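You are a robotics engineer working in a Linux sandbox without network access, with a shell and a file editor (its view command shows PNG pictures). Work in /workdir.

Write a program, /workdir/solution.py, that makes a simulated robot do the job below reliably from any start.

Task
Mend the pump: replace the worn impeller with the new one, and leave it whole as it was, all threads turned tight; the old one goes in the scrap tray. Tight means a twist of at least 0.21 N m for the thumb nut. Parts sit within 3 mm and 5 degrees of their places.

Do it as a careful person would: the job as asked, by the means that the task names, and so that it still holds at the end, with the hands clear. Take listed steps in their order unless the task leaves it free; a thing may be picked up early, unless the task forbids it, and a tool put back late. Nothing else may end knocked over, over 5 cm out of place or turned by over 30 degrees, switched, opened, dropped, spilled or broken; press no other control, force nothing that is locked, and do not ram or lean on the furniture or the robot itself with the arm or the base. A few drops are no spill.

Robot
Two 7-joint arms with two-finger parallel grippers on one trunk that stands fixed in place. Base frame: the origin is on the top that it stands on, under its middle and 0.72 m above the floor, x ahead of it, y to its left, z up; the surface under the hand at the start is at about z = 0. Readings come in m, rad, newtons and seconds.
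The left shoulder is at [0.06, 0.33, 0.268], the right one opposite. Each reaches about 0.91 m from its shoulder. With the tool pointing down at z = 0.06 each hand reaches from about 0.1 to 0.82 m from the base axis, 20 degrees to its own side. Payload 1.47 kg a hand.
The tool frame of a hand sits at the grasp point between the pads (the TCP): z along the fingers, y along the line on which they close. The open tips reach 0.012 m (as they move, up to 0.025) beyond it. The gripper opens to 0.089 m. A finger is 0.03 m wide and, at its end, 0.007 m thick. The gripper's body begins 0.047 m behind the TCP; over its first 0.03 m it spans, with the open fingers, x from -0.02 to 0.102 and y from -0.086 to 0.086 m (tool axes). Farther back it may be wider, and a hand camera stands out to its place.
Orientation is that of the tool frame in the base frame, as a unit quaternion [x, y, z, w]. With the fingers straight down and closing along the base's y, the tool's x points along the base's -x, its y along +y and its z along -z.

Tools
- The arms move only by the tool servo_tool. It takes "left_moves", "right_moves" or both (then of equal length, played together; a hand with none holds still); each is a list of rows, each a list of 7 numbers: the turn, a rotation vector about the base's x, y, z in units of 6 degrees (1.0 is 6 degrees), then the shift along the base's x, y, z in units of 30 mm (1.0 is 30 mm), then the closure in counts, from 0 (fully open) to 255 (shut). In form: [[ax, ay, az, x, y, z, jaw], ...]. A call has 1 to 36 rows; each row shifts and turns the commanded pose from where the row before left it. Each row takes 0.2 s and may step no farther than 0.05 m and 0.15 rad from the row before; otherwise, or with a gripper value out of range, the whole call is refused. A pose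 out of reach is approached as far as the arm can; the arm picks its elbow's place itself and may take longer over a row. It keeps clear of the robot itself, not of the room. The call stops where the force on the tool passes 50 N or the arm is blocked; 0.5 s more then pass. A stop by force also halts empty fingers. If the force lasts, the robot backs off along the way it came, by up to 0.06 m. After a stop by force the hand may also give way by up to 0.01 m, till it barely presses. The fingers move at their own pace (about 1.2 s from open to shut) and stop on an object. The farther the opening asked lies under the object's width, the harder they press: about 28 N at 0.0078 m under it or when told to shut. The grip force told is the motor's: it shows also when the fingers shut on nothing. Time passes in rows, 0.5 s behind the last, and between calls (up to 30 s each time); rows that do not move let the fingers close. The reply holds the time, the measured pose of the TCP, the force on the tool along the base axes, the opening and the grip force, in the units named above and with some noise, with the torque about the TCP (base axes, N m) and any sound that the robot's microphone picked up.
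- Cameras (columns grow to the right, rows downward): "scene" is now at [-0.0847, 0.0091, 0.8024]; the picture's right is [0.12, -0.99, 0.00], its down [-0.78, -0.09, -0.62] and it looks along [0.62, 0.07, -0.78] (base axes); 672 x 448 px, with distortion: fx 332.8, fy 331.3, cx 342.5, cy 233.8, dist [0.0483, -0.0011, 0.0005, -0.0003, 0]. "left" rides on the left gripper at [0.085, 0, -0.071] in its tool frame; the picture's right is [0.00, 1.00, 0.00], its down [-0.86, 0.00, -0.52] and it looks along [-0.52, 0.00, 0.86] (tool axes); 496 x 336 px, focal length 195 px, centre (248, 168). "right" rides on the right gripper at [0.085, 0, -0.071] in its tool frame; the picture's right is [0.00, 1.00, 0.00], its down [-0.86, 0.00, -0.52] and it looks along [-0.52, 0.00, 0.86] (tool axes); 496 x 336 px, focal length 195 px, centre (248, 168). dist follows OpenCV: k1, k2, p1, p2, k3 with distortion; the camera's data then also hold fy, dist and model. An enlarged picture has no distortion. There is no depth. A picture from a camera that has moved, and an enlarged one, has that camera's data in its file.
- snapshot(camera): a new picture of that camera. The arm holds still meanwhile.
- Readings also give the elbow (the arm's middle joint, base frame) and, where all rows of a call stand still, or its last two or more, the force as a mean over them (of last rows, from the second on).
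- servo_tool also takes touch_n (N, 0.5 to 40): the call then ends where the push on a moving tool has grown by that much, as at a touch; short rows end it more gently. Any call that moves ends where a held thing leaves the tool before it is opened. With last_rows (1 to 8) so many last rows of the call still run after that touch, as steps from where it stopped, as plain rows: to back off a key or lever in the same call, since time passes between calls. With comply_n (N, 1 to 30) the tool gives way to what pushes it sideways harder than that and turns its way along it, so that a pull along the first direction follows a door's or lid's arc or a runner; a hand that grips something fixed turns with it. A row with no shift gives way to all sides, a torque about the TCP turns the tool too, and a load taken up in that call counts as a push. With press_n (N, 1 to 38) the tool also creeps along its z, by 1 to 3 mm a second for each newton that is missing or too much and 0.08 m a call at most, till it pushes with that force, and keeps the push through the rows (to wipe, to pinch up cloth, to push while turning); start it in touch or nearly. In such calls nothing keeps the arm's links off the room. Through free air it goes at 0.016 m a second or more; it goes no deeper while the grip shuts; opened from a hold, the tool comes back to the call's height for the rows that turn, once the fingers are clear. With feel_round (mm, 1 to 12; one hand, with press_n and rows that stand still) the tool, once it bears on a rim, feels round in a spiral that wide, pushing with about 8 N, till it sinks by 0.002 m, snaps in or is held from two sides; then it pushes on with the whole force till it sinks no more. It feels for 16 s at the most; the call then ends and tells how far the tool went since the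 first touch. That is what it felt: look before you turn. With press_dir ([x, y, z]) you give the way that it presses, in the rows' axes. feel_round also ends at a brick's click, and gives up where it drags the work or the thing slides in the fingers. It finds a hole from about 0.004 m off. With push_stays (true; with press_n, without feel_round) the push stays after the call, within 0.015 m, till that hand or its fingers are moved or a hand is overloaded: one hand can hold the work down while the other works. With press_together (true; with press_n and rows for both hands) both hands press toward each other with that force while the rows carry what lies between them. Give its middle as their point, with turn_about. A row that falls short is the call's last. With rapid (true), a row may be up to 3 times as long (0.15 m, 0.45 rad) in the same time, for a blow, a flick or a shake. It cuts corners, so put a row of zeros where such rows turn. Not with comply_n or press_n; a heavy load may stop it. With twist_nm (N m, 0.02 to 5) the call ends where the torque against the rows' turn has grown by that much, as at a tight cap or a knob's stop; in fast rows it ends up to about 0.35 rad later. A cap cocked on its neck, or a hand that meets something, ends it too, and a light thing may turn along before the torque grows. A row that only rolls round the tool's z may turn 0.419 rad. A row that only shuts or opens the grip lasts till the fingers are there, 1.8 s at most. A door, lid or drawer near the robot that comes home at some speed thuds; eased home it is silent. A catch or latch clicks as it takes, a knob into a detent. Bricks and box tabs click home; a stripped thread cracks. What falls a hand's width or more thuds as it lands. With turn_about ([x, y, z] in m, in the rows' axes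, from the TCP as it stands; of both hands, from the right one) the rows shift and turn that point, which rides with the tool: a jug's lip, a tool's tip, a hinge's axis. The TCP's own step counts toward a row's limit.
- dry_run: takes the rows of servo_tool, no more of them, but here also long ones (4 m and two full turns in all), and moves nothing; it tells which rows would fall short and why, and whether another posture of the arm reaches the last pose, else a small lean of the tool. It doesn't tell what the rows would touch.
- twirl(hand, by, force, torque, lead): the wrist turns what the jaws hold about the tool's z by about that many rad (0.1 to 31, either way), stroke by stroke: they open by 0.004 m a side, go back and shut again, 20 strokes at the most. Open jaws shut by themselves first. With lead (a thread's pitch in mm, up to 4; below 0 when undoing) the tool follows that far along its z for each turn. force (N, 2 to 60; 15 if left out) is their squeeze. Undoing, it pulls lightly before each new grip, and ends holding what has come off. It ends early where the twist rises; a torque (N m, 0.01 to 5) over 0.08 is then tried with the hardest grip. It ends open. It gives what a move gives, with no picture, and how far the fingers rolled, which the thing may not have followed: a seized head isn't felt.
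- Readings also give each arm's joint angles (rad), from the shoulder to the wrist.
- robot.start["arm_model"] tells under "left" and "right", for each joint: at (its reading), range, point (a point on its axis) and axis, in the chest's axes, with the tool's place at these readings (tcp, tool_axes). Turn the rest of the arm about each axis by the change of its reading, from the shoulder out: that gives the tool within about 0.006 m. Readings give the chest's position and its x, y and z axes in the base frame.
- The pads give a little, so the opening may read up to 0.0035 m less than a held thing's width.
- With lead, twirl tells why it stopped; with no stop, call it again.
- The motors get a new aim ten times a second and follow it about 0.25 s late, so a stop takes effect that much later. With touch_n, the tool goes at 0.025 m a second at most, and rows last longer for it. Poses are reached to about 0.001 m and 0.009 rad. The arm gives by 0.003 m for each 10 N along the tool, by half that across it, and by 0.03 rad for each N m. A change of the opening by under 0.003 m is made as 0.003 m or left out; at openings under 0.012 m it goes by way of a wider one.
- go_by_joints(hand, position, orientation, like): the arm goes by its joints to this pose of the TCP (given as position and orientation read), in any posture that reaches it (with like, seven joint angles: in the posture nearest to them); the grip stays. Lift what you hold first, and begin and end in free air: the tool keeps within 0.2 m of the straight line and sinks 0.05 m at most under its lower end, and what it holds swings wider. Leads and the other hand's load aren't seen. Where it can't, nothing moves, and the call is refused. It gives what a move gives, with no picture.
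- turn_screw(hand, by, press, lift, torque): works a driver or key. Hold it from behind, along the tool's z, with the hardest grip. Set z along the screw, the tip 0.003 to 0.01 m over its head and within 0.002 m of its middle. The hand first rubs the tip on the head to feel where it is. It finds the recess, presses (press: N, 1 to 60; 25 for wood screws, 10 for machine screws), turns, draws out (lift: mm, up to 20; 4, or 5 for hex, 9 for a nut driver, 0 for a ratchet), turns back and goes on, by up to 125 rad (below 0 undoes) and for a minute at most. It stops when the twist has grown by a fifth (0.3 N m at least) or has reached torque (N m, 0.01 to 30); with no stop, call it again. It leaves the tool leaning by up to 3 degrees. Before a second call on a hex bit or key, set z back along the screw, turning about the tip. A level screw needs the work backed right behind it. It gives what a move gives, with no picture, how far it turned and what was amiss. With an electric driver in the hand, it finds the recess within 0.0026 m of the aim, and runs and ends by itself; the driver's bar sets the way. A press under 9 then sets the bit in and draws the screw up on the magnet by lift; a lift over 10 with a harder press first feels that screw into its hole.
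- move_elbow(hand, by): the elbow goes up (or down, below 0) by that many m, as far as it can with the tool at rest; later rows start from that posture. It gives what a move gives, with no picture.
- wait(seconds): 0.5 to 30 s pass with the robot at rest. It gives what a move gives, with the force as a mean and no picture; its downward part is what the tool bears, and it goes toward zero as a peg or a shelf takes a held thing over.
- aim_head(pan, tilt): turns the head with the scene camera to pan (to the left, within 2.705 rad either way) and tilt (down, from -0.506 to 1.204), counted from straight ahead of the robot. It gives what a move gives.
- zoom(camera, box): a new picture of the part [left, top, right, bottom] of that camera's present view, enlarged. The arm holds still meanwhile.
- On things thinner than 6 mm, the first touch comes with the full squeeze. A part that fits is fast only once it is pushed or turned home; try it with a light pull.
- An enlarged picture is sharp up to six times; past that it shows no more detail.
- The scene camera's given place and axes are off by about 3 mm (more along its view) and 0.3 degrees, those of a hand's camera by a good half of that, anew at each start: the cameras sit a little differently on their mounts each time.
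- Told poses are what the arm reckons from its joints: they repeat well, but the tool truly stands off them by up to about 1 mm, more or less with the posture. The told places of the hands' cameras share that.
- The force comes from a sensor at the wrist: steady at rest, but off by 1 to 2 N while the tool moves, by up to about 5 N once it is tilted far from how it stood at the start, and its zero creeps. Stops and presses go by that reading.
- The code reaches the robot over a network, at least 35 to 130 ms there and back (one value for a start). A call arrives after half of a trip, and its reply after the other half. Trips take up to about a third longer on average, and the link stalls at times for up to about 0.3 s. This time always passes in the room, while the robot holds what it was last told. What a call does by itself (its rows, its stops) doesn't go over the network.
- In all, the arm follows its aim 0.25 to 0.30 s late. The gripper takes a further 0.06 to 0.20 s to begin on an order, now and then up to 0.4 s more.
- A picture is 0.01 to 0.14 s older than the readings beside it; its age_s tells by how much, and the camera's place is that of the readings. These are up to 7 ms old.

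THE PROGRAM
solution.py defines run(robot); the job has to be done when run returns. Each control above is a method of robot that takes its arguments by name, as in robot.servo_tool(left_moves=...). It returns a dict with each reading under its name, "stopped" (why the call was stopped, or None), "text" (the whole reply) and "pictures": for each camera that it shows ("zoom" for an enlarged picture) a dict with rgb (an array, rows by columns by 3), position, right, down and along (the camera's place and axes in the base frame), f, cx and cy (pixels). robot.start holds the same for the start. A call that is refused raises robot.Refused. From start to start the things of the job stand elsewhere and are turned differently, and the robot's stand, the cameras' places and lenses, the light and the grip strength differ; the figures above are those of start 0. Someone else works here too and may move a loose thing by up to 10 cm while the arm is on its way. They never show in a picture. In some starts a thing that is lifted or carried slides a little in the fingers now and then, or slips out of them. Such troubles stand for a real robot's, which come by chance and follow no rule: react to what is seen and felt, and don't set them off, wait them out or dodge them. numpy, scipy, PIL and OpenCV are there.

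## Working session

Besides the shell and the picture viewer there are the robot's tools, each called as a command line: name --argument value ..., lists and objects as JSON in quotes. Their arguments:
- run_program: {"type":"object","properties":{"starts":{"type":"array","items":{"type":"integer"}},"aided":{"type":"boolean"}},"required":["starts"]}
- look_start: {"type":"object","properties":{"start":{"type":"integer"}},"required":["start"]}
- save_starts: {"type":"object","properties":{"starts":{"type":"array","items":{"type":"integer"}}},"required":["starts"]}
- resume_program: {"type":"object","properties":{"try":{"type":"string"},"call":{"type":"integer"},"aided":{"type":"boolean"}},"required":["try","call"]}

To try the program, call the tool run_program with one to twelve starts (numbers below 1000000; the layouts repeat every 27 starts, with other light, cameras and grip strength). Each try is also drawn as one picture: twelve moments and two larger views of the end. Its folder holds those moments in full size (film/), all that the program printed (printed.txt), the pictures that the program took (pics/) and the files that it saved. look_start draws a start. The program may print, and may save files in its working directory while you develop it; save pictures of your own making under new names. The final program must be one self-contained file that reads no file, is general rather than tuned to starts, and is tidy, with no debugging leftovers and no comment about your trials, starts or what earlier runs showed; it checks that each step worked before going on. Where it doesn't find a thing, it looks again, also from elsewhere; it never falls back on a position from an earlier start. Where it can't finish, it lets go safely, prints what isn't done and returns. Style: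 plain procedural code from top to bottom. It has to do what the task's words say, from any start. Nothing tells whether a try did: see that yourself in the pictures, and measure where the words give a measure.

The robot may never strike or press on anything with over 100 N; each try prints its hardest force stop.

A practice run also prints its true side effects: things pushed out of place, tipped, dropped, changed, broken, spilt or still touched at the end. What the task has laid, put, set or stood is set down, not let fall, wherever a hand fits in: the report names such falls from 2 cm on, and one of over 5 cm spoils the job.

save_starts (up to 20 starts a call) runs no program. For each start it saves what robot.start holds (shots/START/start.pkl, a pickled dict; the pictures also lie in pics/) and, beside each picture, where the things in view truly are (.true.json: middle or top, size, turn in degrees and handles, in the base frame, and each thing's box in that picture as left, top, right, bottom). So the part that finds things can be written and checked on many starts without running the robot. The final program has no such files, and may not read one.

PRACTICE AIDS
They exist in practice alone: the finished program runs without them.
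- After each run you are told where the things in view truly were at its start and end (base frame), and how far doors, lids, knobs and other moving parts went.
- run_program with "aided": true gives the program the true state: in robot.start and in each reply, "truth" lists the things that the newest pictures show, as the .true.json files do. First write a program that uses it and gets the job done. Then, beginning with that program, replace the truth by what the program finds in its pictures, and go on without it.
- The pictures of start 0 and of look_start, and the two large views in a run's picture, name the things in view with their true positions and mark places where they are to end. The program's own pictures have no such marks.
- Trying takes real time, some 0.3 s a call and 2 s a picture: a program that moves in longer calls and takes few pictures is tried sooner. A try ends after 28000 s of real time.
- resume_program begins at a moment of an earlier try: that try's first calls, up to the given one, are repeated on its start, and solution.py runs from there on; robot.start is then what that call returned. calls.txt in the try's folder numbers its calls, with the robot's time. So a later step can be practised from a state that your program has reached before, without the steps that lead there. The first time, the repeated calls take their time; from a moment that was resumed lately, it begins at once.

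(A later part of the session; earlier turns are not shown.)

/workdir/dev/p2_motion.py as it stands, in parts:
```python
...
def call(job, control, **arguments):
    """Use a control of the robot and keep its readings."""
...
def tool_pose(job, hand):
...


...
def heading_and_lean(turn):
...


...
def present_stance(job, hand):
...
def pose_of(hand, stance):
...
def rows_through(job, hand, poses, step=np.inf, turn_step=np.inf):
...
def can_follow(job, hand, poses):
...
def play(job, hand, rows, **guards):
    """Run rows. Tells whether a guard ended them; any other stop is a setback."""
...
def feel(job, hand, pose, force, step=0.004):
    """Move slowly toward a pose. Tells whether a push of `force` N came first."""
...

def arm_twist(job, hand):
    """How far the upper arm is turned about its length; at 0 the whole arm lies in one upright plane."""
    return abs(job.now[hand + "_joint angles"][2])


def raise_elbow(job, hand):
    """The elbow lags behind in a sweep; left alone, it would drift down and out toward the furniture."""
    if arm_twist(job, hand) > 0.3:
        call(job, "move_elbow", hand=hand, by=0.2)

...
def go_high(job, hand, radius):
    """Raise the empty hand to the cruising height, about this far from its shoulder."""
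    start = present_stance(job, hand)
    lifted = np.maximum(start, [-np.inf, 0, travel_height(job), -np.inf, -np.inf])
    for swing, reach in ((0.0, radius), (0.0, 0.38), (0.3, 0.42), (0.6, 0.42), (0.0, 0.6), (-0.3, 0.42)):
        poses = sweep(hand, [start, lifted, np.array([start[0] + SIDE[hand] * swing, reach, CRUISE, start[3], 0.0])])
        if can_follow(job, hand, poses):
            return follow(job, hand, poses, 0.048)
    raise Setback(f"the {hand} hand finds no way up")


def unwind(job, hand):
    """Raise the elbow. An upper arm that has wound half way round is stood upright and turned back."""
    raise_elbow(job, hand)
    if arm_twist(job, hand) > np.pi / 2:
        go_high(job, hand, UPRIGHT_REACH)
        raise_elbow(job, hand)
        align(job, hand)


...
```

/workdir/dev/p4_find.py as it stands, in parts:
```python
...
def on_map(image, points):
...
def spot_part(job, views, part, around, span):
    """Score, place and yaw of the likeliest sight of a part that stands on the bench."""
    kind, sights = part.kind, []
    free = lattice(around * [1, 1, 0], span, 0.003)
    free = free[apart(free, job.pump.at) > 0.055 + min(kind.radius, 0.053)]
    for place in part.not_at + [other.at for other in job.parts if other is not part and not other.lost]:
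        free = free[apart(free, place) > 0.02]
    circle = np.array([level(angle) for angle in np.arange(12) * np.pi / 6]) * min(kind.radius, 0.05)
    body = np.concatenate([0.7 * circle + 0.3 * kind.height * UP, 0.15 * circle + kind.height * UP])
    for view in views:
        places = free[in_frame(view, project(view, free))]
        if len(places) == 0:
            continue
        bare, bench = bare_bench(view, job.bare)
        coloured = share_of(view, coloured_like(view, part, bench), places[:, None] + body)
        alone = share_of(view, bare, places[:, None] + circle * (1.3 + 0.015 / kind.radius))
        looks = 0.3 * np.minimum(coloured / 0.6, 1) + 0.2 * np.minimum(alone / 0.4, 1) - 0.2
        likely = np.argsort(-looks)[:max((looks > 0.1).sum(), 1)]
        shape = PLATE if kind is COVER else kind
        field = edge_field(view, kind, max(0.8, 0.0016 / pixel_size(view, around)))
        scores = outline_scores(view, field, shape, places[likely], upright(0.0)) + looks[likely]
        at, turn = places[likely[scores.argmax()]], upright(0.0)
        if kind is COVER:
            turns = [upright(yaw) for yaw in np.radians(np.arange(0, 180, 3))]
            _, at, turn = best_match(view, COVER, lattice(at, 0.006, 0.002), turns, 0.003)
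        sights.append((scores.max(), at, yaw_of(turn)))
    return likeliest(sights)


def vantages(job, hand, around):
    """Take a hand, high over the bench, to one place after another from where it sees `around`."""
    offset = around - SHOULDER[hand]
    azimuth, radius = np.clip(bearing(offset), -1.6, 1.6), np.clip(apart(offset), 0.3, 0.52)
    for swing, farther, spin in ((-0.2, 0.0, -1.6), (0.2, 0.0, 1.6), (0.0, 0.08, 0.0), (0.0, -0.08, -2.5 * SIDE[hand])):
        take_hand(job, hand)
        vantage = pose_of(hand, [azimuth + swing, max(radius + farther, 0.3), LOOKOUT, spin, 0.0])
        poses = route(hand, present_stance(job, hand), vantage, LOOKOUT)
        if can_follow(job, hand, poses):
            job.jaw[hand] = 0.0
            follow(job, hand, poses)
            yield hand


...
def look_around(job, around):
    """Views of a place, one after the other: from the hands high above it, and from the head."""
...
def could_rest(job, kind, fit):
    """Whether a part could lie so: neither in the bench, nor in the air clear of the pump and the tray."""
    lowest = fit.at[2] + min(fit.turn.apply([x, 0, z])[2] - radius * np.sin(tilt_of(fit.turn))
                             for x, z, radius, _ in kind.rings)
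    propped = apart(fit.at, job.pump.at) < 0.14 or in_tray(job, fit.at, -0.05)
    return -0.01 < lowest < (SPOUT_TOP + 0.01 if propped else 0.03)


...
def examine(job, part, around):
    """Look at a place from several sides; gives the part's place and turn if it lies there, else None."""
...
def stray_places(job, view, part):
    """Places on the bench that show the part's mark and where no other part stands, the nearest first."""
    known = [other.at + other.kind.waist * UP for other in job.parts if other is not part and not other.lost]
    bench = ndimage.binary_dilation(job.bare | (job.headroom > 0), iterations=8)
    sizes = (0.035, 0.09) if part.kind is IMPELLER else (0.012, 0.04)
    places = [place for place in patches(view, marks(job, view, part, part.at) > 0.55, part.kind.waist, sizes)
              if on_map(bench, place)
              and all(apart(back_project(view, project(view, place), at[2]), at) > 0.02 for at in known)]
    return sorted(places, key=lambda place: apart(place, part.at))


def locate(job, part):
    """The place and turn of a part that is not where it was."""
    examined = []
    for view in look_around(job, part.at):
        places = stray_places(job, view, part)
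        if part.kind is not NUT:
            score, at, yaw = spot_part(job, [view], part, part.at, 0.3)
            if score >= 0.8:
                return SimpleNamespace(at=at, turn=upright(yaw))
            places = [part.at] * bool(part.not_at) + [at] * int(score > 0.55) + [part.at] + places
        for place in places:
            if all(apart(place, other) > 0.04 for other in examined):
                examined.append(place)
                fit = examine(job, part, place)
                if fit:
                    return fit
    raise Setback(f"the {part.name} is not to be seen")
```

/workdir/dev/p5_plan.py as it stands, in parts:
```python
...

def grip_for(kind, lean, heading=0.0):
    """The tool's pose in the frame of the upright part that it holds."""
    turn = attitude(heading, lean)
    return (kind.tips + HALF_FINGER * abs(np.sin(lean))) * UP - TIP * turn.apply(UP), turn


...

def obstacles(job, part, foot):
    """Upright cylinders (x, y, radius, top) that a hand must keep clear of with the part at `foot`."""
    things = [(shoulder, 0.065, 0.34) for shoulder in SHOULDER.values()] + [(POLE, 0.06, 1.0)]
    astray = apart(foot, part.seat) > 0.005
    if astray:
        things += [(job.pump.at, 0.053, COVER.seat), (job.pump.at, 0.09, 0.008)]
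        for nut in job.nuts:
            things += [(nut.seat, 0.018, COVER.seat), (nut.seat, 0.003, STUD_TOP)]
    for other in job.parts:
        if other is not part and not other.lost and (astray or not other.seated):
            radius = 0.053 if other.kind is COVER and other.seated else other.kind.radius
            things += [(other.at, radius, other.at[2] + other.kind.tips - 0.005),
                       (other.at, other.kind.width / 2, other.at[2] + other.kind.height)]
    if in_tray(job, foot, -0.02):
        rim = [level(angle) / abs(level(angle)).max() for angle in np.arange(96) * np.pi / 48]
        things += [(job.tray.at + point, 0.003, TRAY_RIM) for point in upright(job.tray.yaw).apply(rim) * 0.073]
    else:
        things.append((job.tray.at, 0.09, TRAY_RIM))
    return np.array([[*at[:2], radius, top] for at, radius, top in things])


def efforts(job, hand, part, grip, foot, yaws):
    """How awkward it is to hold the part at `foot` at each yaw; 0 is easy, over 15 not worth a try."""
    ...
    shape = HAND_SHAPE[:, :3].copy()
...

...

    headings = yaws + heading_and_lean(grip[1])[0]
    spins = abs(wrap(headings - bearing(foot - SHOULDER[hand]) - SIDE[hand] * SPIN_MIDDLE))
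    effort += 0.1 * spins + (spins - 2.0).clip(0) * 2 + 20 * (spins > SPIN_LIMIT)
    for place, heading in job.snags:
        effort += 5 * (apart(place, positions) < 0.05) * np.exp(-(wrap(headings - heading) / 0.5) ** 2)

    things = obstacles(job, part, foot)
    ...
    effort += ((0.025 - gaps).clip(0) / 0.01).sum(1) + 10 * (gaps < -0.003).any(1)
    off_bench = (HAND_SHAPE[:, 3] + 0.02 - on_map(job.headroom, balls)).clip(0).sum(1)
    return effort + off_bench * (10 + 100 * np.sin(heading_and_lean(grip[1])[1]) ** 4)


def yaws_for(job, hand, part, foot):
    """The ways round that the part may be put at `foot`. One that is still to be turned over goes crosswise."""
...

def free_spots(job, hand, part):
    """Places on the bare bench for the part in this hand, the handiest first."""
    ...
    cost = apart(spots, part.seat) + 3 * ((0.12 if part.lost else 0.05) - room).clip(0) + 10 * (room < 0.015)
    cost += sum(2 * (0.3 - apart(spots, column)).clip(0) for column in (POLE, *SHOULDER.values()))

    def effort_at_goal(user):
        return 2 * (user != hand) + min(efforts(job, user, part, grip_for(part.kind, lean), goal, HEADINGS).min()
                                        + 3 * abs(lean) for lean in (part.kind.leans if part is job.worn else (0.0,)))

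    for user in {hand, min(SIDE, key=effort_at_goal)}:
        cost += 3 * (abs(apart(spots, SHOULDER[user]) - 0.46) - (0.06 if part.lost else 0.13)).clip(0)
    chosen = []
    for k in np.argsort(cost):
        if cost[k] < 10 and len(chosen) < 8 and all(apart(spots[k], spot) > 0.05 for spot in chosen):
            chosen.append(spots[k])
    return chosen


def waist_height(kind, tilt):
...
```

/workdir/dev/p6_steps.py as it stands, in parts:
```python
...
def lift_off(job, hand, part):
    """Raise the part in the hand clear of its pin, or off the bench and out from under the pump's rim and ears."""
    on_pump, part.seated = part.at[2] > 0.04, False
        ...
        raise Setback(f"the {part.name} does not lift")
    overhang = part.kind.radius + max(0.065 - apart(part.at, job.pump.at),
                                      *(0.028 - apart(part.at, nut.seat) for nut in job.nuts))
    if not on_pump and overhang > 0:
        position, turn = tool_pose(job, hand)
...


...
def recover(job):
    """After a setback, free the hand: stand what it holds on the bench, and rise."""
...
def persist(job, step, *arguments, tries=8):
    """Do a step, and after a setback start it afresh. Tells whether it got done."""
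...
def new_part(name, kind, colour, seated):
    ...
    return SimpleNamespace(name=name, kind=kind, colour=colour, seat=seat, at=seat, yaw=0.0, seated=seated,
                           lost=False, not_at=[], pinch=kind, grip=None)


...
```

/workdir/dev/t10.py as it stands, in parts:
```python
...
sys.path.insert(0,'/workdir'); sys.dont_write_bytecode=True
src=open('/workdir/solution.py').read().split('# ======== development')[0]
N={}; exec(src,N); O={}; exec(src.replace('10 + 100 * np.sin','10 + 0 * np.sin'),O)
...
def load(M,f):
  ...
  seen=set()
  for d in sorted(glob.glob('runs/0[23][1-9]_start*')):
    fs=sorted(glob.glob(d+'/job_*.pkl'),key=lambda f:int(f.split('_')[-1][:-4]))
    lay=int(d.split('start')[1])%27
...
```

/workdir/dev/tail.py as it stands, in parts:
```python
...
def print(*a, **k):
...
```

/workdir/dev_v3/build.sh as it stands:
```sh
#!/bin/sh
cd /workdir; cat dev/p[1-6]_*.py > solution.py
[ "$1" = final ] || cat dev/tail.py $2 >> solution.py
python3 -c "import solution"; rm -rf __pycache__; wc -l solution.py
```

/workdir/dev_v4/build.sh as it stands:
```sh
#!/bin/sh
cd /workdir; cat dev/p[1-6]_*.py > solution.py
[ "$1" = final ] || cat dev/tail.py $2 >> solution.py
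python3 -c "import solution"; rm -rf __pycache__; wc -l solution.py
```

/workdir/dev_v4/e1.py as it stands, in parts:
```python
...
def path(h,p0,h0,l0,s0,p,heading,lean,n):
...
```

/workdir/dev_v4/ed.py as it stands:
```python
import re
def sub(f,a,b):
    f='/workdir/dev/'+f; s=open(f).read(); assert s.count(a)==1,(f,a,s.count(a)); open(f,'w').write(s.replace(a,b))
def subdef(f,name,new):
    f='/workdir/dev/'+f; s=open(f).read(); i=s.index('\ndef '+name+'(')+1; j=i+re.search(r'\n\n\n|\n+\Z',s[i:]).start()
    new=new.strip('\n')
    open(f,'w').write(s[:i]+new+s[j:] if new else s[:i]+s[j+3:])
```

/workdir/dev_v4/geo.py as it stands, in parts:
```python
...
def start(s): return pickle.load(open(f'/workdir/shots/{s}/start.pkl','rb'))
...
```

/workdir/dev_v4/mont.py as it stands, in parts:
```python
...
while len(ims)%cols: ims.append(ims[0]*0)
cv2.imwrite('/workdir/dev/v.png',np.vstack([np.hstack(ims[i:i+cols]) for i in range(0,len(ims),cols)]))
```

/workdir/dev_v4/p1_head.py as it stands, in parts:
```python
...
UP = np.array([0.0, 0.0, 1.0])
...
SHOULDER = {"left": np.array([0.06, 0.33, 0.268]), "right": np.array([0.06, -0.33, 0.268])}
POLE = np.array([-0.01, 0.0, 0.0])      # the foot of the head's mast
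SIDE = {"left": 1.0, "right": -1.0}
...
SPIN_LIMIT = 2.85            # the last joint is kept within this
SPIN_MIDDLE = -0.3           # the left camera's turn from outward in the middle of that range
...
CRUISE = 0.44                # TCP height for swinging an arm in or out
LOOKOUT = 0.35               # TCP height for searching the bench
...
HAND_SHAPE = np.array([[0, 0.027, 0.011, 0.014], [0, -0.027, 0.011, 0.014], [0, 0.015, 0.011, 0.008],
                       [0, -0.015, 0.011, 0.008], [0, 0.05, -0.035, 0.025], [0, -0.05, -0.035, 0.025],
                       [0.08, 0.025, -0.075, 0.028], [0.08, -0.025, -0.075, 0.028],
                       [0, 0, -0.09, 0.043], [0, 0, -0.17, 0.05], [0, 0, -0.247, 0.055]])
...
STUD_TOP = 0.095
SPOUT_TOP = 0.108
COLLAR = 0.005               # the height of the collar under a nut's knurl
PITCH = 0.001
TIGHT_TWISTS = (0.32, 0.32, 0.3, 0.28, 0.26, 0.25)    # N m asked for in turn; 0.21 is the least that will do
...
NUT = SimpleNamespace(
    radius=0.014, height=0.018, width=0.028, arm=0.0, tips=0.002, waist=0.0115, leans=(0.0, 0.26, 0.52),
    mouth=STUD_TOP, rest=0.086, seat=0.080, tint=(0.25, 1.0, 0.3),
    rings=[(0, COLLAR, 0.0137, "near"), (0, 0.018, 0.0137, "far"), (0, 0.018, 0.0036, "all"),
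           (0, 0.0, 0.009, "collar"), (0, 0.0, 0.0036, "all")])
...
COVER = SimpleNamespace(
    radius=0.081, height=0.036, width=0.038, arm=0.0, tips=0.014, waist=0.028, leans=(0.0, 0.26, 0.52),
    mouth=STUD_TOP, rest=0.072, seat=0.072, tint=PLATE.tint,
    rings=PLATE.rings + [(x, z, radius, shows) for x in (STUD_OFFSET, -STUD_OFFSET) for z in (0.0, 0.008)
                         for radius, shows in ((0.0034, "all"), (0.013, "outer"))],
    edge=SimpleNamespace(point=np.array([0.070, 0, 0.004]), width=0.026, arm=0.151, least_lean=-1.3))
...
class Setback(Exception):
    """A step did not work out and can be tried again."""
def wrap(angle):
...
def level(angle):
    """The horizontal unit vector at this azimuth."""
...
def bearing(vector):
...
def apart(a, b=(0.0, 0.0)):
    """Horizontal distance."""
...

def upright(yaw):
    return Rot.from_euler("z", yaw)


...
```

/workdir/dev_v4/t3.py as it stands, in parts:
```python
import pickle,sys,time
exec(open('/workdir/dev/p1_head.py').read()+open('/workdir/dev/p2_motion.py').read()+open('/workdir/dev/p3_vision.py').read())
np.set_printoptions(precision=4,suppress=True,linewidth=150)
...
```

```bash
cd /workdir; grep -l "no room on the bench" runs/0[23]*/log.txt; python3 - <<'E'
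import sys; sys.path.insert(0,'/workdir/dev')
from ed import *
sub('p1_head.py','''SPOUT_TOP = 0.108
''','''SPOUT_TOP = 0.108
OUTLET = np.array([[0.029, 0.056, 0.0], [0.029, 0.076, 0.0]])    # points under the outlet pipe, in the pump's frame
''')
sub('p1_head.py','''def upright(yaw):''','''def off_line(points, a, b):
    """Horizontal distance from the stretch between a and b."""
    share = ((points - a) * (b - a))[..., :2].sum(-1) / (apart(a, b) ** 2 + 1e-9)
    return apart(points, a + share.clip(0, 1)[..., None] * (b - a))


def upright(yaw):''')
subdef('p2_motion.py','rise','''def climb(job, hand, height):
    """Go up to this height, out from under a shoulder if need be. Tells whether the way was free."""
    position, turn = tool_pose(job, hand)
    away = level(bearing(position - min(SHOULDER.values(), key=lambda shoulder: apart(shoulder, position))))
    for angle, aside in product((0.0, 0.8, -0.8, 1.6, -1.6), (0.0, 0.03, 0.06)):
        turned = upright(angle) * turn
        poses = [(position, turned), (position + aside * away + max(height - position[2], 0.002) * UP, turned)]
        if can_follow(job, hand, poses):
            return not play(job, hand, rows_through(job, hand, poses, 0.004, 0.05), touch_n=15)
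    return False


def rise(job, hand, height):
    """Go up to this height; a hand that is caught under something draws back first. Tells whether it got there."""
    if climb(job, hand, height):
        return True
    position, turn = tool_pose(job, hand)
    outward = level(bearing(position - job.pump.at)) if job.pump else np.zeros(3)
    feel(job, hand, (position + 0.05 * level(bearing(0.3 * outward - turn.apply(UP))) - 0.003 * UP, turn), 15)
    return climb(job, hand, height)
''')
subdef('p2_motion.py','arm_twist','''def arm_twist(job, hand):
    """How far the upper arm is turned about its length; at 0 the whole arm lies in one upright plane."""
    return abs(job.now[hand + "_joint angles"][2])


def is_wound(job, hand):
    """Whether the upper arm or the forearm has wound half way round."""
    return max(arm_twist(job, hand), abs(job.now[hand + "_joint angles"][4])) > np.pi / 2
''')
subdef('p2_motion.py','align','''def go_untwisted(job, hand, stance):
    """Go by the joints to this stance, with the whole arm as nearly in one upright plane as it will go."""
    position, turn = pose_of(hand, stance)
    call(job, "go_by_joints", hand=hand, position=position.tolist(), orientation=turn.as_quat().tolist(),
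         like=[-SIDE[hand] * stance[0], -0.2, 0.0, 1.5, 0.0, 1.8, SIDE[hand] * stance[3]])


def align(job, hand):
    """Take the twist out of the arm, if it finds a way; the hand stays where it is."""
    stance = present_stance(job, hand)
    with suppress(Setback):
        for _ in range(4):
            if is_wound(job, hand) or arm_twist(job, hand) > 0.15:
                go_untwisted(job, hand, stance)
''')
sub('p2_motion.py','''    raise Setback(f"the {hand} hand finds no way up")
''','''    climb(job, hand, LOOKOUT)
    go_untwisted(job, hand, [start[0], radius, CRUISE, 0.0, 0.0])
''')
sub('p2_motion.py','''    """Raise the elbow. An upper arm that has wound half way round is stood upright and turned back."""
    raise_elbow(job, hand)
    if arm_twist(job, hand) > np.pi / 2:''','''    """Raise the elbow. An arm that has wound half way round is stood upright and turned back."""
    raise_elbow(job, hand)
    if is_wound(job, hand):''')
sub('p5_plan.py','''def obstacles(job, part, foot):''','''def pump_shape(job):
    """The pump as upright cylinders (place, radius, top); its outlet may be on either side."""
    outlet = upright(job.pump.yaw).apply(np.concatenate([OUTLET, -OUTLET]))
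    things = [(job.pump.at, 0.053, COVER.seat)] + [(job.pump.at + point, 0.01, 0.068) for point in outlet]
    for nut in job.nuts:
        things += [(nut.seat, 0.018, COVER.seat), (nut.seat, 0.003, STUD_TOP)]
    return things


def obstacles(job, part, foot):''')
sub('p5_plan.py','''        things += [(job.pump.at, 0.053, COVER.seat), (job.pump.at, 0.09, 0.008)]
        for nut in job.nuts:
            things += [(nut.seat, 0.018, COVER.seat), (nut.seat, 0.003, STUD_TOP)]
''','''        things += pump_shape(job) + [(job.pump.at, 0.09, 0.008)]
''')
sub('p5_plan.py','''    headings = yaws + heading_and_lean(grip[1])[0]
    spins = abs(wrap(headings - bearing(foot - SHOULDER[hand]) - SIDE[hand] * SPIN_MIDDLE))
    effort += 0.1 * spins + (spins - 2.0).clip(0) * 2 + 20 * (spins > SPIN_LIMIT)
''','''    (heading, lean), azimuth = heading_and_lean(grip[1]), bearing(foot - SHOULDER[hand])
    headings = yaws + heading
    spins = abs(wrap(headings - azimuth - SIDE[hand] * SPIN_MIDDLE))
    effort += 0.1 * spins + (spins - 2.0).clip(0) * 2 + 20 * (spins > SPIN_LIMIT)
    effort += 15 * (axes[:, :, 2] @ level(azimuth) - 0.6).clip(0)     # in line with the forearm, the wrist flips
''')
sub('p5_plan.py','''    for place, heading in job.snags:
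        effort += 5 * (apart(place, positions) < 0.05) * np.exp(-(wrap(headings - heading) / 0.5) ** 2)
''','''    for place, bad_heading in job.snags:
        effort += 5 * (apart(place, positions) < 0.05) * np.exp(-(wrap(headings - bad_heading) / 0.5) ** 2)
''')
sub('p5_plan.py','''    off_bench = (HAND_SHAPE[:, 3] + 0.02 - on_map(job.headroom, balls)).clip(0).sum(1)
    return effort + off_bench * (10 + 100 * np.sin(heading_and_lean(grip[1])[1]) ** 4)
''','''    low = np.sin(lean) ** 4
    off_bench = (HAND_SHAPE[:, 3] * (1 + low) + 0.02 - on_map(job.headroom, balls)).clip(0).sum(1)
    return effort + off_bench * (10 + 100 * low)
''')
sub('p5_plan.py','''    cost += sum(2 * (0.3 - apart(spots, column)).clip(0) for column in (POLE, *SHOULDER.values()))
''','''    cost += sum(2 * (0.3 - apart(spots, column)).clip(0) for column in (POLE, *SHOULDER.values()))
    if part.kind is NUT:     # nothing heavy is to be carried over a nut that stands on the bench
        cost += sum((0.1 - off_line(spots, job.pump.at, end)).clip(0) for end in (job.tray.at, job.new.at))
    else:
        cost += sum(2 * (0.12 - off_line(nut.at, job.pump.at, spots)).clip(0) for nut in job.nuts)
''')
sub('p5_plan.py','''    chosen = []
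    for k in np.argsort(cost):
        if cost[k] < 10 and len(chosen) < 8 and all(apart(spots[k], spot) > 0.05 for spot in chosen):
            chosen.append(spots[k])
    return chosen
''','''    chosen = []
    for k in np.argsort(cost):
        if cost[k] < 10 and len(chosen) < 16 and (apart(spots[chosen], spots[k]) > 0.05).all():
            chosen.append(k)
            cost[k] += 0.05 * efforts(job, hand, part, part.grip, spots[k], yaws_for(job, hand, part, spots[k])).min()
    return spots[sorted(chosen, key=lambda k: cost[k])]
''')
sub('p6_steps.py','''    overhang = part.kind.radius + max(0.065 - apart(part.at, job.pump.at),
                                      *(0.028 - apart(part.at, nut.seat) for nut in job.nuts))
''','''    overhang = part.kind.radius + 0.011 + max(radius - apart(part.at, at) for at, radius, _ in pump_shape(job))
''')
sub('p6_steps.py','''or off the bench and out from under the pump's rim and ears.''','''or off the bench and out from under what juts from the pump.''')
# searching
sub('p4_find.py','''    free = free[apart(free, job.pump.at) > 0.055 + min(kind.radius, 0.053)]
''','''    for middle in (job.pump.at, POLE, *SHOULDER.values()):
        free = free[apart(free, middle) > 0.055 + min(kind.radius, 0.053)]
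''')
subdef('p4_find.py','locate','''def locate(job, part):
    """The place and turn of a part that is not where it was."""
    examined = []
    for view in look_around(job, part.at):
        places, fits = stray_places(job, view, part), []
        if part.kind is not NUT:
            score, at, yaw = spot_part(job, [view], part, part.at, 0.3)
            if score >= 0.8:
                return SimpleNamespace(at=at, turn=upright(yaw))
            places = [part.at] * bool(part.not_at) + [at] * int(score > 0.55) + [part.at] + places
        for place in places:
            if all(apart(place, other) > 0.04 for other in examined) and len(fits) < 2:
                examined.append(place)
                fit = examine(job, part, place)
                if fit and fit.share > 0.6:
                    return fit
                fits += [fit] if fit else []
        if fits:
            return max(fits, key=lambda fit: fit.share)
    raise Setback(f"the {part.name} is not to be seen")
''')
sub('p4_find.py','''              if on_map(bench, place)
''','''              if on_map(bench, place) and all(apart(place, shoulder) > 0.065 for shoulder in SHOULDER.values())
''')
sub('p4_find.py','''    return -0.01 < lowest < (SPOUT_TOP + 0.01 if propped else 0.03)''','''    return -0.01 < lowest < (SPOUT_TOP + 0.01 if propped else 0.03)''')
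E
dev/build.sh; cat > dev/t11.py <<'E'
import sys; sys.path.insert(0,'/workdir/dev')
from t10 import *
import cv2
O={}; exec(open('/workdir/runs/037_start270/solution.py').read().split('# ======== development')[0],O)
seen=set(); ims=[]
for d in sorted(glob.glob('runs/0[23][1-9]_start*'))[::-1]:
    fs=sorted(glob.glob(d+'/job_*.pkl'),key=lambda f:int(f.split('_')[-1][:-4]))
    lay=int(d.split('start')[1])%27
    if len(fs)<9 or lay in seen or lay not in (0,2,4,5,7,8,11,13,14,15,20,24): continue
    seen.add(lay); im=None
    for M,col in ((O,(255,128,0)),(N,(0,0,255))):
        job=next(j for j in (load(M,f) for f in fs[1:]) if j.pump_seen and not j.nuts[0].seated)
        job.nuts[0].at=job.nuts[0].seat; job.nuts[0].seated=True; job.snags=[]
        if im is None: im=cv2.resize(np.stack([job.bare*90+(job.headroom>0)*60]*3,-1).astype(np.uint8),None,fx=2,fy=2,interpolation=0)
        px=lambda p:(int((p[1]+0.85)*400),int((p[0]+0.2)*400))
        for p,r in ((job.pump.at,.053),(job.tray.at,.075),(job.new.at,.036),(M['SHOULDER']['left'],.06),(M['SHOULDER']['right'],.06)): cv2.circle(im,px(p),int(r*400),(255,255,255))
        for p in job.nuts+[job.cover]:
            p.grip=M['grip_for'](p.kind,0.); p.seated=False
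            p.at=M['free_spots'](job,job.hand,p)[0]; cv2.circle(im,px(p.at),int(min(p.kind.radius,.06)*400)+(M is O),col,2)
    im=np.ascontiguousarray(im[::-1,::-1][100:480,90:600]); cv2.putText(im,f"{lay} {job.hand}",(5,20),0,.7,(0,255,0),2); ims.append(im)
cv2.imwrite('dev/v.png',np.vstack([np.hstack(ims[k:k+4]) for k in (0,4,8)]))
E
python3 dev/t11.py
```

```text
runs/031_start169/log.txt
1771 solution.py
```

View /workdir/dev/v.png

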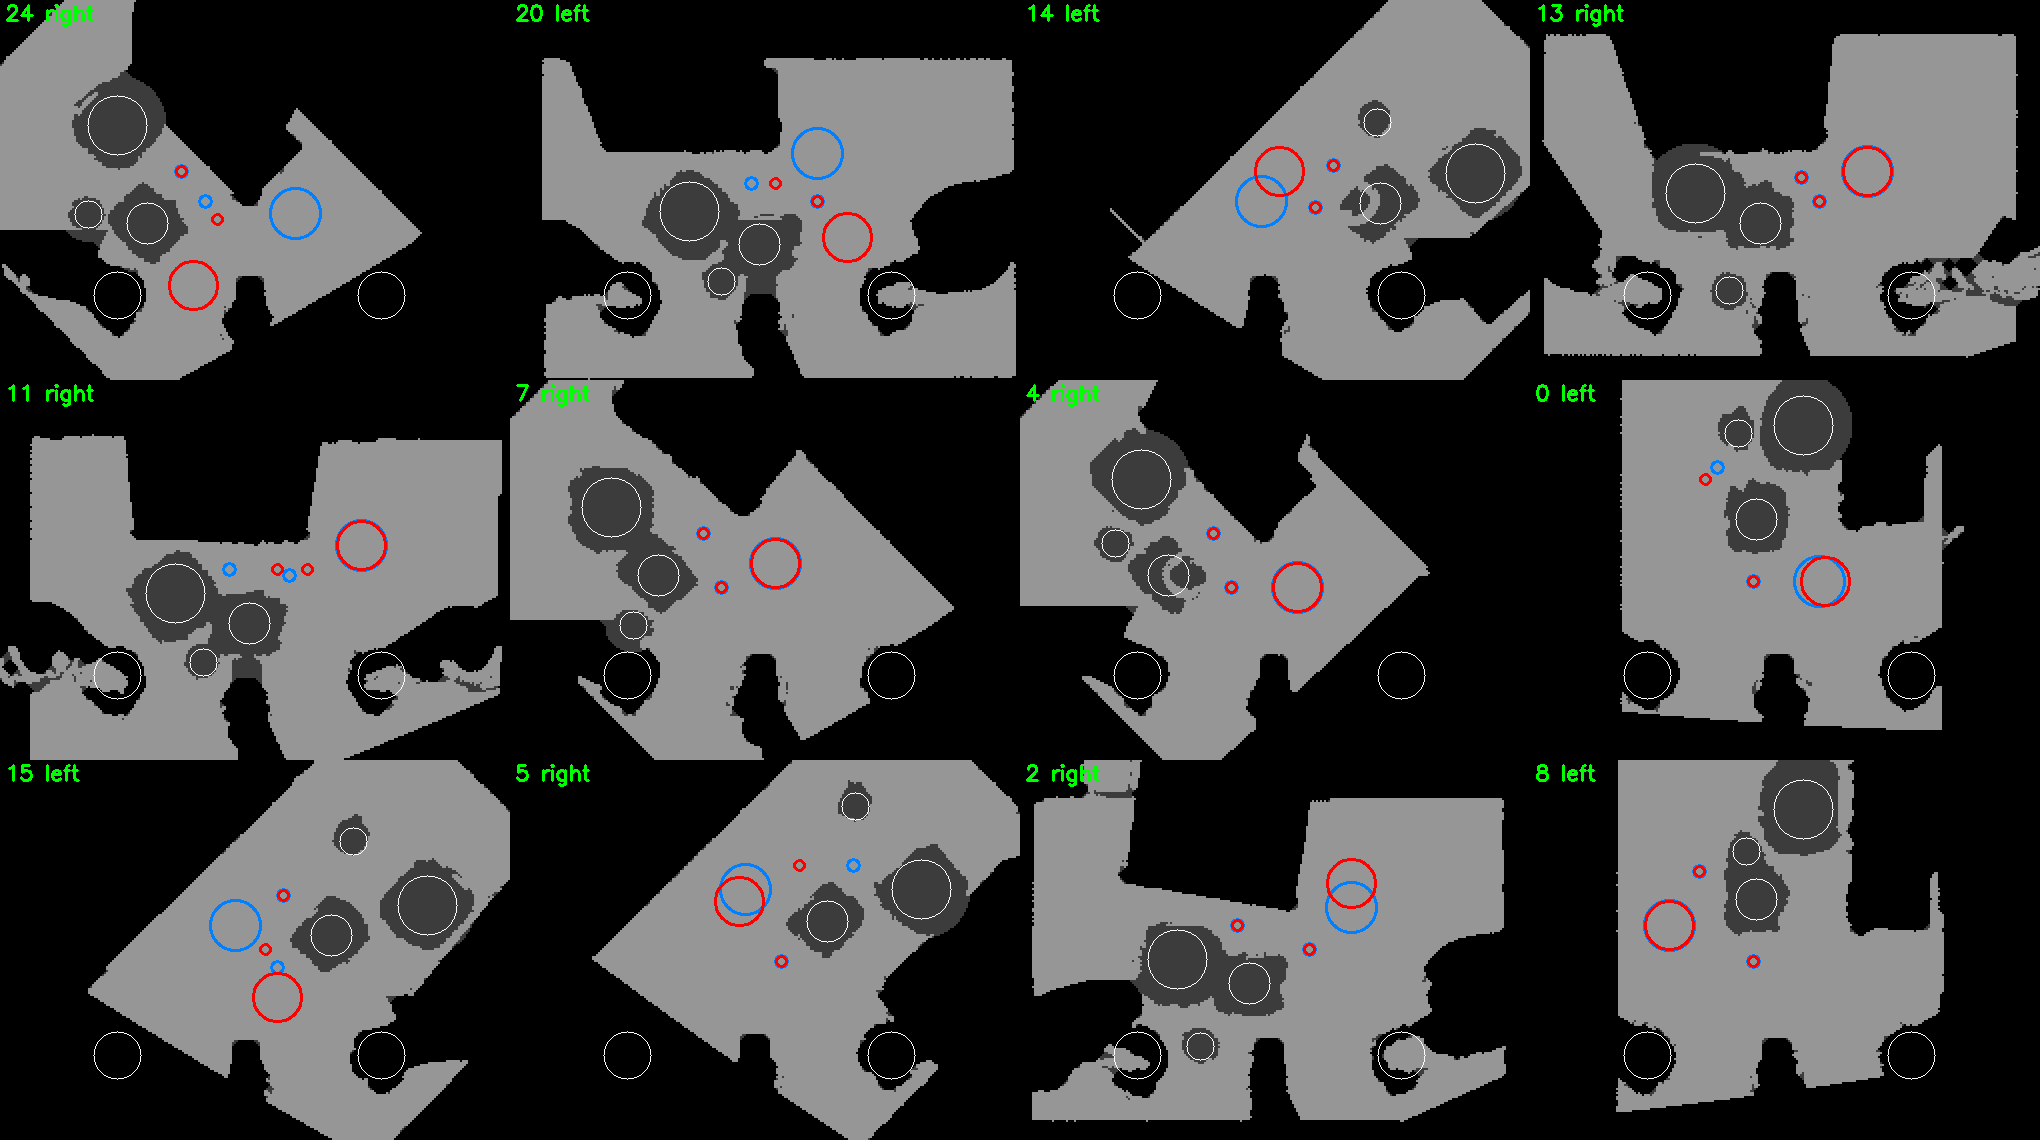

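```bash
cd /workdir; python3 - <<'E'
import sys; sys.path.insert(0,'/workdir/dev')
from ed import *
sub('p5_plan.py','''    if part.kind is NUT:     # nothing heavy is to be carried over a nut that stands on the bench
        cost += sum((0.1 - off_line(spots, job.pump.at, end)).clip(0) for end in (job.tray.at, job.new.at))
    else:
        cost += sum(2 * (0.12 - off_line(nut.at, job.pump.at, spots)).clip(0) for nut in job.nuts)
''','''    if part.kind is NUT and job.worn.seated:     # nothing heavy is to be carried over a nut
        ends = [job.tray.at, job.new.at, *free_spots(job, hand, job.cover)[:1]]
        cost += sum(3 * (0.09 - off_line(spots, job.pump.at, end)).clip(0) for end in ends)
''')
sub('p6_steps.py','''pinch=kind, grip=None)''','''pinch=kind, grip=grip_for(kind, 0.0))''')
s=open('/workdir/dev/t11.py').read().replace("        for p in job.nuts+[job.cover]:\n","        job.cover.grip=M['grip_for'](job.cover.kind,0.)\n        for p in job.nuts+[job.cover]:\n"); open('/workdir/dev/t11.py','w').write(s)
E
dev/build.sh; time python3 dev/t11.py
```

```text
1770 solution.py
real	0m1.381s
user	0m1.519s
sys	0m0.062s
```

View /workdir/dev/v.png

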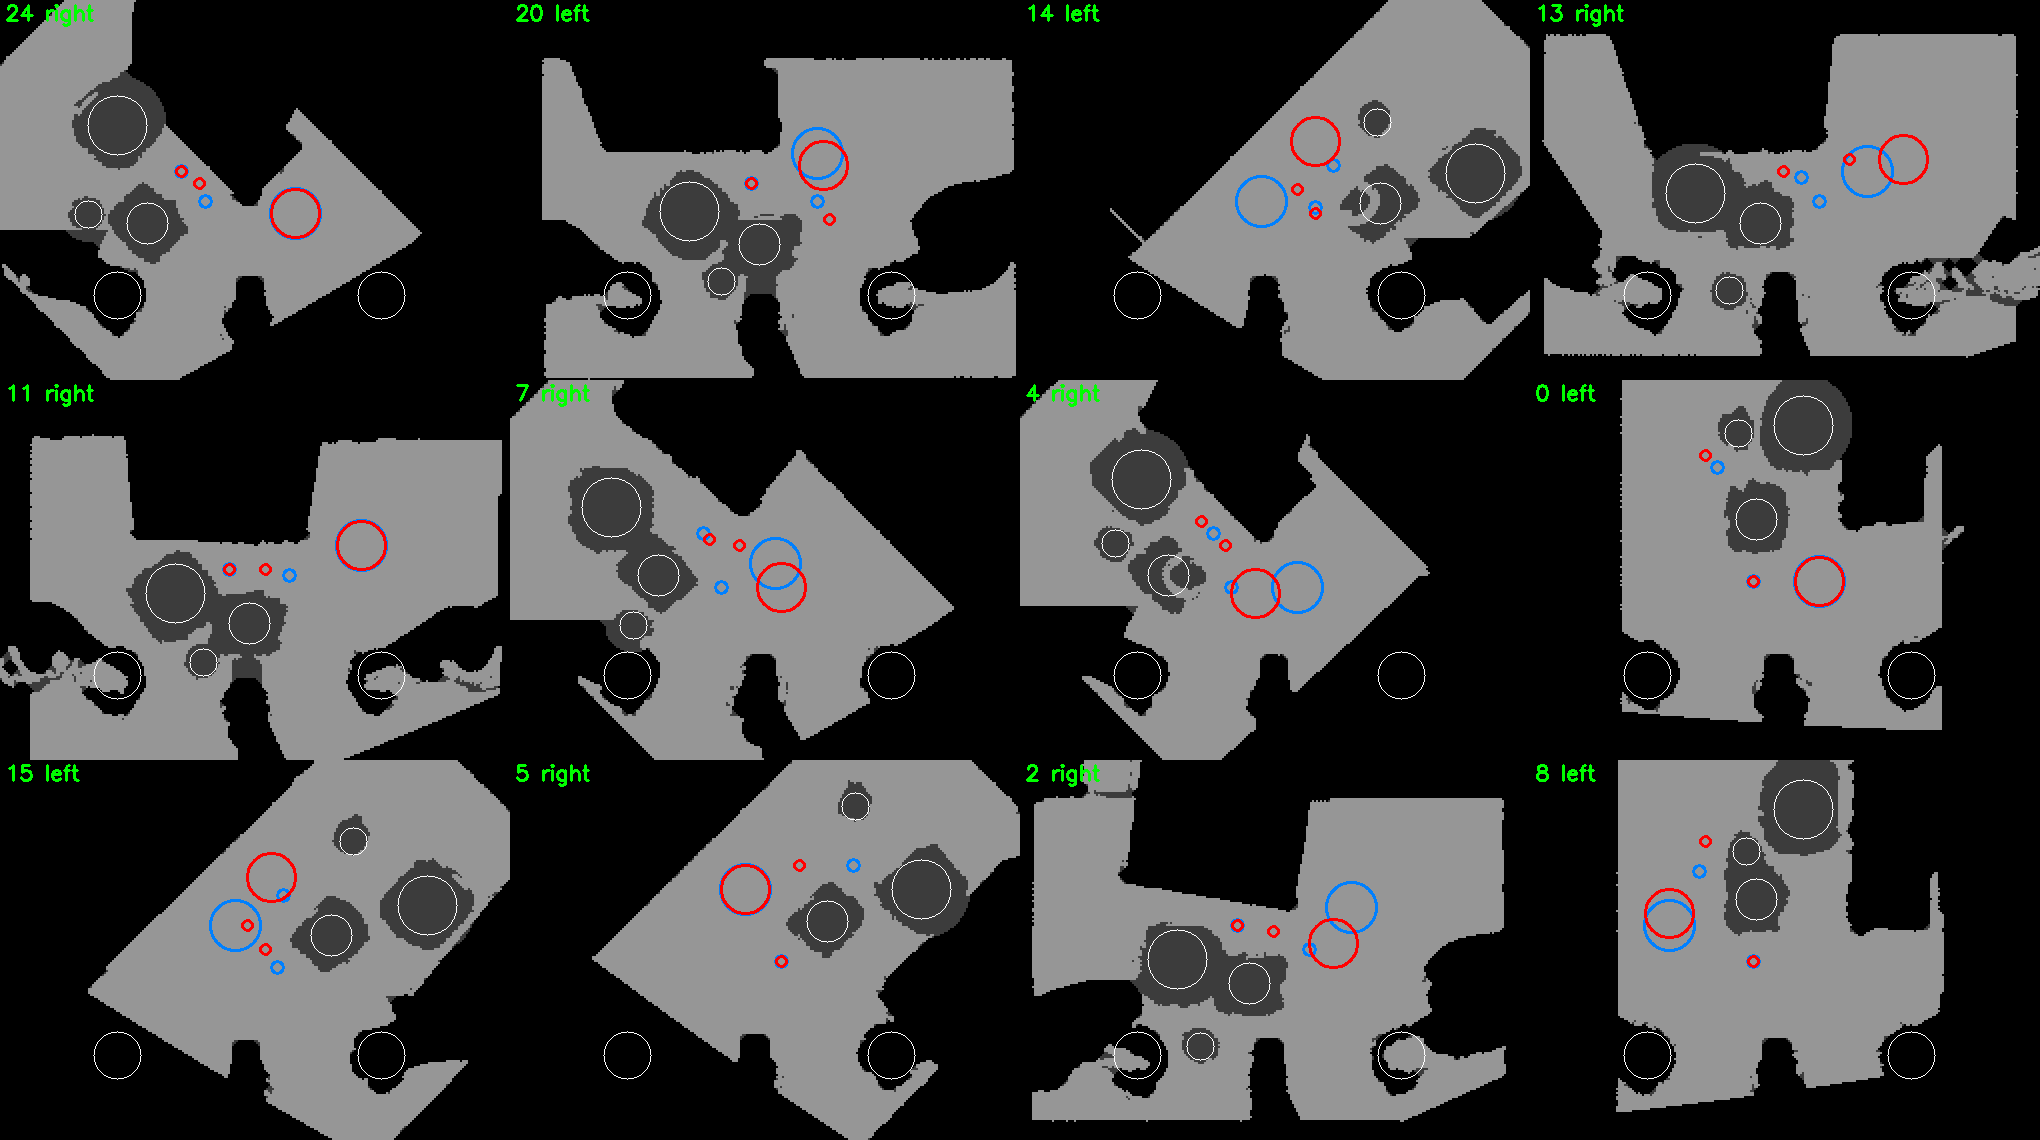

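```bash
cd /workdir; python3 - <<'E'
import sys; sys.path.insert(0,'/workdir/dev')
from ed import *
sub('p5_plan.py','''        ends = [job.tray.at, job.new.at, *free_spots(job, hand, job.cover)[:1]]
        cost += sum(3 * (0.09 - off_line(spots, job.pump.at, end)).clip(0) for end in ends)
''','''        for end in (job.tray.at, job.new.at, *free_spots(job, hand, job.cover)[:1]):
            cost += 3 * (0.09 - np.minimum(off_line(spots, job.pump.at, end), apart(spots, end) - 0.04)).clip(0)
''')
E
dev/build.sh; python3 dev/t11.py
```

```text
1770 solution.py
```

View /workdir/dev/v.png

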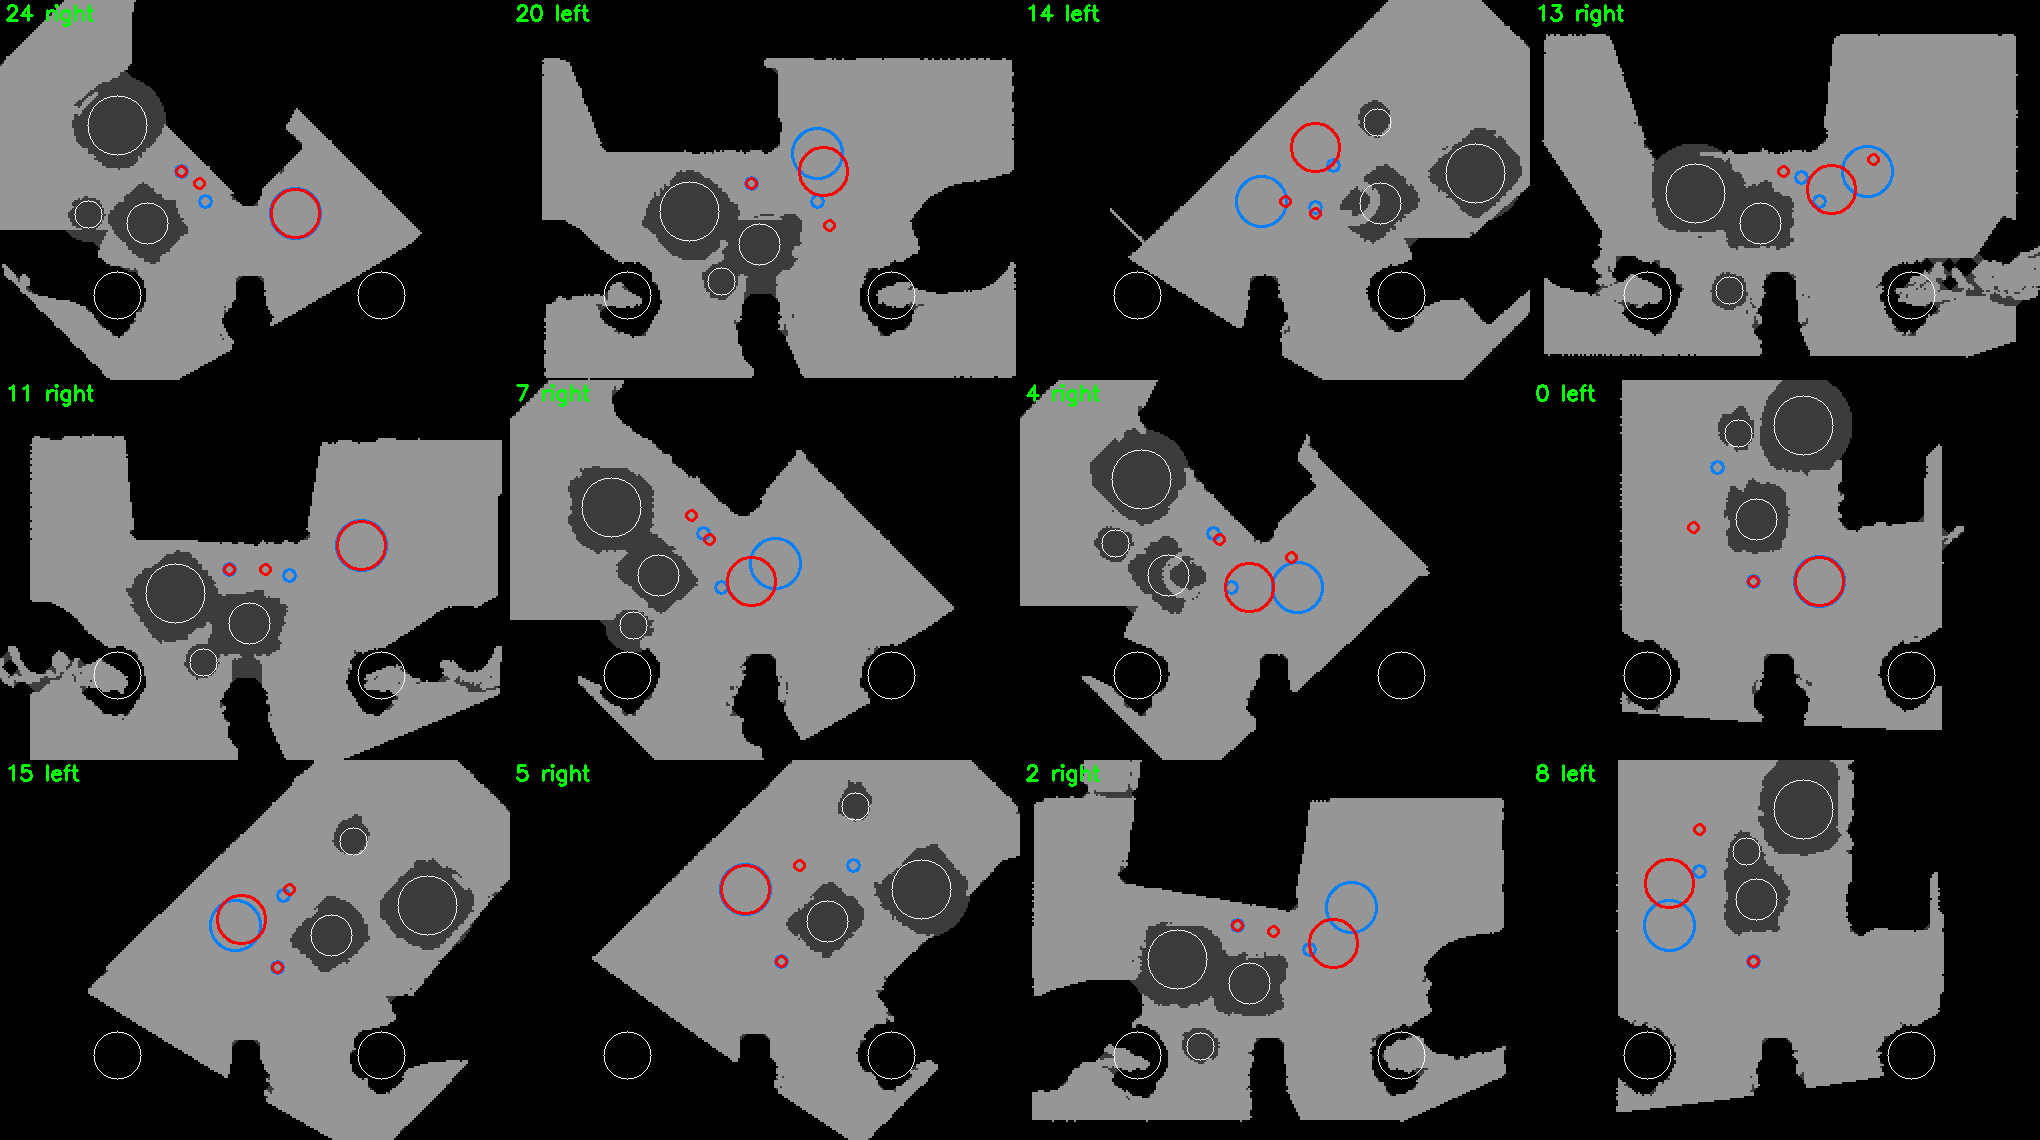

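```bash
cd /workdir; grep "==" runs/037_start272/log.txt runs/037_start294/log.txt | cut -c1-90; cat > /tmp/b.py <<'E'
def experiment(job):
    for p in job.parts: p.grip = p.grip or grip_for(p.kind, 0.0)
    part = job.nuts[1]; job.hand = "right"; job.jaw["right"] = 255 * (1 - 0.04 / 0.089)
    part.lost, part.seated, part.at = True, False, tool_pose(job, "right")[0] * [1, 1, 0]
    recover(job)
    print("The result", persist(job, set_aside, part))
E

```

```text
runs/037_start272/log.txt:[   0.0 #0] == survey dry runs 0
runs/037_start272/log.txt:[  23.5 #10] == measure_pump dry runs 2
runs/037_start272/log.txt:[  23.5 #10] == measure_with left dry runs 2
runs/037_start272/log.txt:[  43.5 #28] == measure_with right dry runs 7
runs/037_start272/log.txt:[  73.4 #50] == set_aside thumb nut dry runs 13
runs/037_start272/log.txt:[ 182.8 #116] == set_aside thumb nut dry runs 20
runs/037_start272/log.txt:[ 582.1 #345] == withdraw dry runs 69
runs/037_start294/log.txt:[   0.0 #0] == survey dry runs 0
runs/037_start294/log.txt:[  17.1 #9] == measure_pump dry runs 2
runs/037_start294/log.txt:[  17.1 #9] == measure_with left dry runs 2
runs/037_start294/log.txt:[  36.8 #26] == measure_with right dry runs 7
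runs/037_start294/log.txt:[  72.1 #50] == set_aside thumb nut dry runs 13
runs/037_start294/log.txt:[ 428.0 #241] == set_aside thumb nut dry runs 49
runs/037_start294/log.txt:[ 597.7 #340] == set_aside pump cover dry runs 63
runs/037_start294/log.txt:[ 633.3 #360] == scrap worn impeller dry runs 66
runs/037_start294/log.txt:[ 771.7 #443] == refit new impeller dry runs 81
runs/037_start294/log.txt:[1905.0 #881] == refit pump cover dry runs 175
runs/037_start294/log.txt:[1953.7 #911] == refit thumb nut dry runs 181
runs/037_start294/log.txt:[2070.4 #1055] == withdraw dry runs 256
```

```bash
cd /workdir; python3 dev/mkres.py runs/037_start272 116 /tmp/b.py; dev/build.sh x dev/res.py
```

```text
1784 solution.py
```

resume_program --try "037_start272" --call 182 --aided true

```text
start 272: the program ran to its end; ended at 502 s after 141 calls; force stops 0; side effects: none; picture: runs/038_start272/film.png
truly, at the start (base frame, m): new impeller middle [0.09, 0.17, 0.02], turned 156.0 degrees; pump cover middle [0.24, 0.05, 0.09], turned -90.0 degrees; thumb nut middle [0.24, 0.118, 0.089], turned -90.0 degrees; thumb nut middle [0.24, -0.018, 0.089], turned -90.0 degrees; worn impeller middle [0.24, 0.05, 0.072], turned -90.0 degrees; scrap top [0.297, 0.228, 0.004], turned 166.0 degrees; leaflet middle [0.553, 0.134, 0.133], turned -100.0 degrees; scrap tray middle [0.297, 0.228, 0.018], turned 166.0 degrees
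truly, at the end (base frame, m): new impeller middle [0.09, 0.17, 0.02], turned 156.0 degrees; pump cover middle [0.24, 0.05, 0.09], turned -90.0 degrees; thumb nut middle [0.385, 0.08, 0.009], turned -97.0 degrees; thumb nut middle [0.316, 0.009, 0.014], turned 4.0 degrees; worn impeller middle [0.24, 0.05, 0.072], turned -90.0 degrees; scrap top [0.297, 0.228, 0.004], turned 166.0 degrees; leaflet middle [0.553, 0.134, 0.133], turned -100.0 degrees; scrap tray middle [0.297, 0.228, 0.018], turned 166.0 degrees
311.7 Setback: neither hand can get at the thumb nut
336.2 Setback: neither hand can get at the thumb nut
360.6 Setback: neither hand can get at the thumb nut
388.1 Setback: neither hand can get at the thumb nut
416.7 Setback: neither hand can get at the thumb nut
444.8 Setback: neither hand can get at the thumb nut
473.6 Setback: neither hand can get at the thumb nut
501.7 Setback: neither hand can get at the thumb nut
501.7 The result False
```

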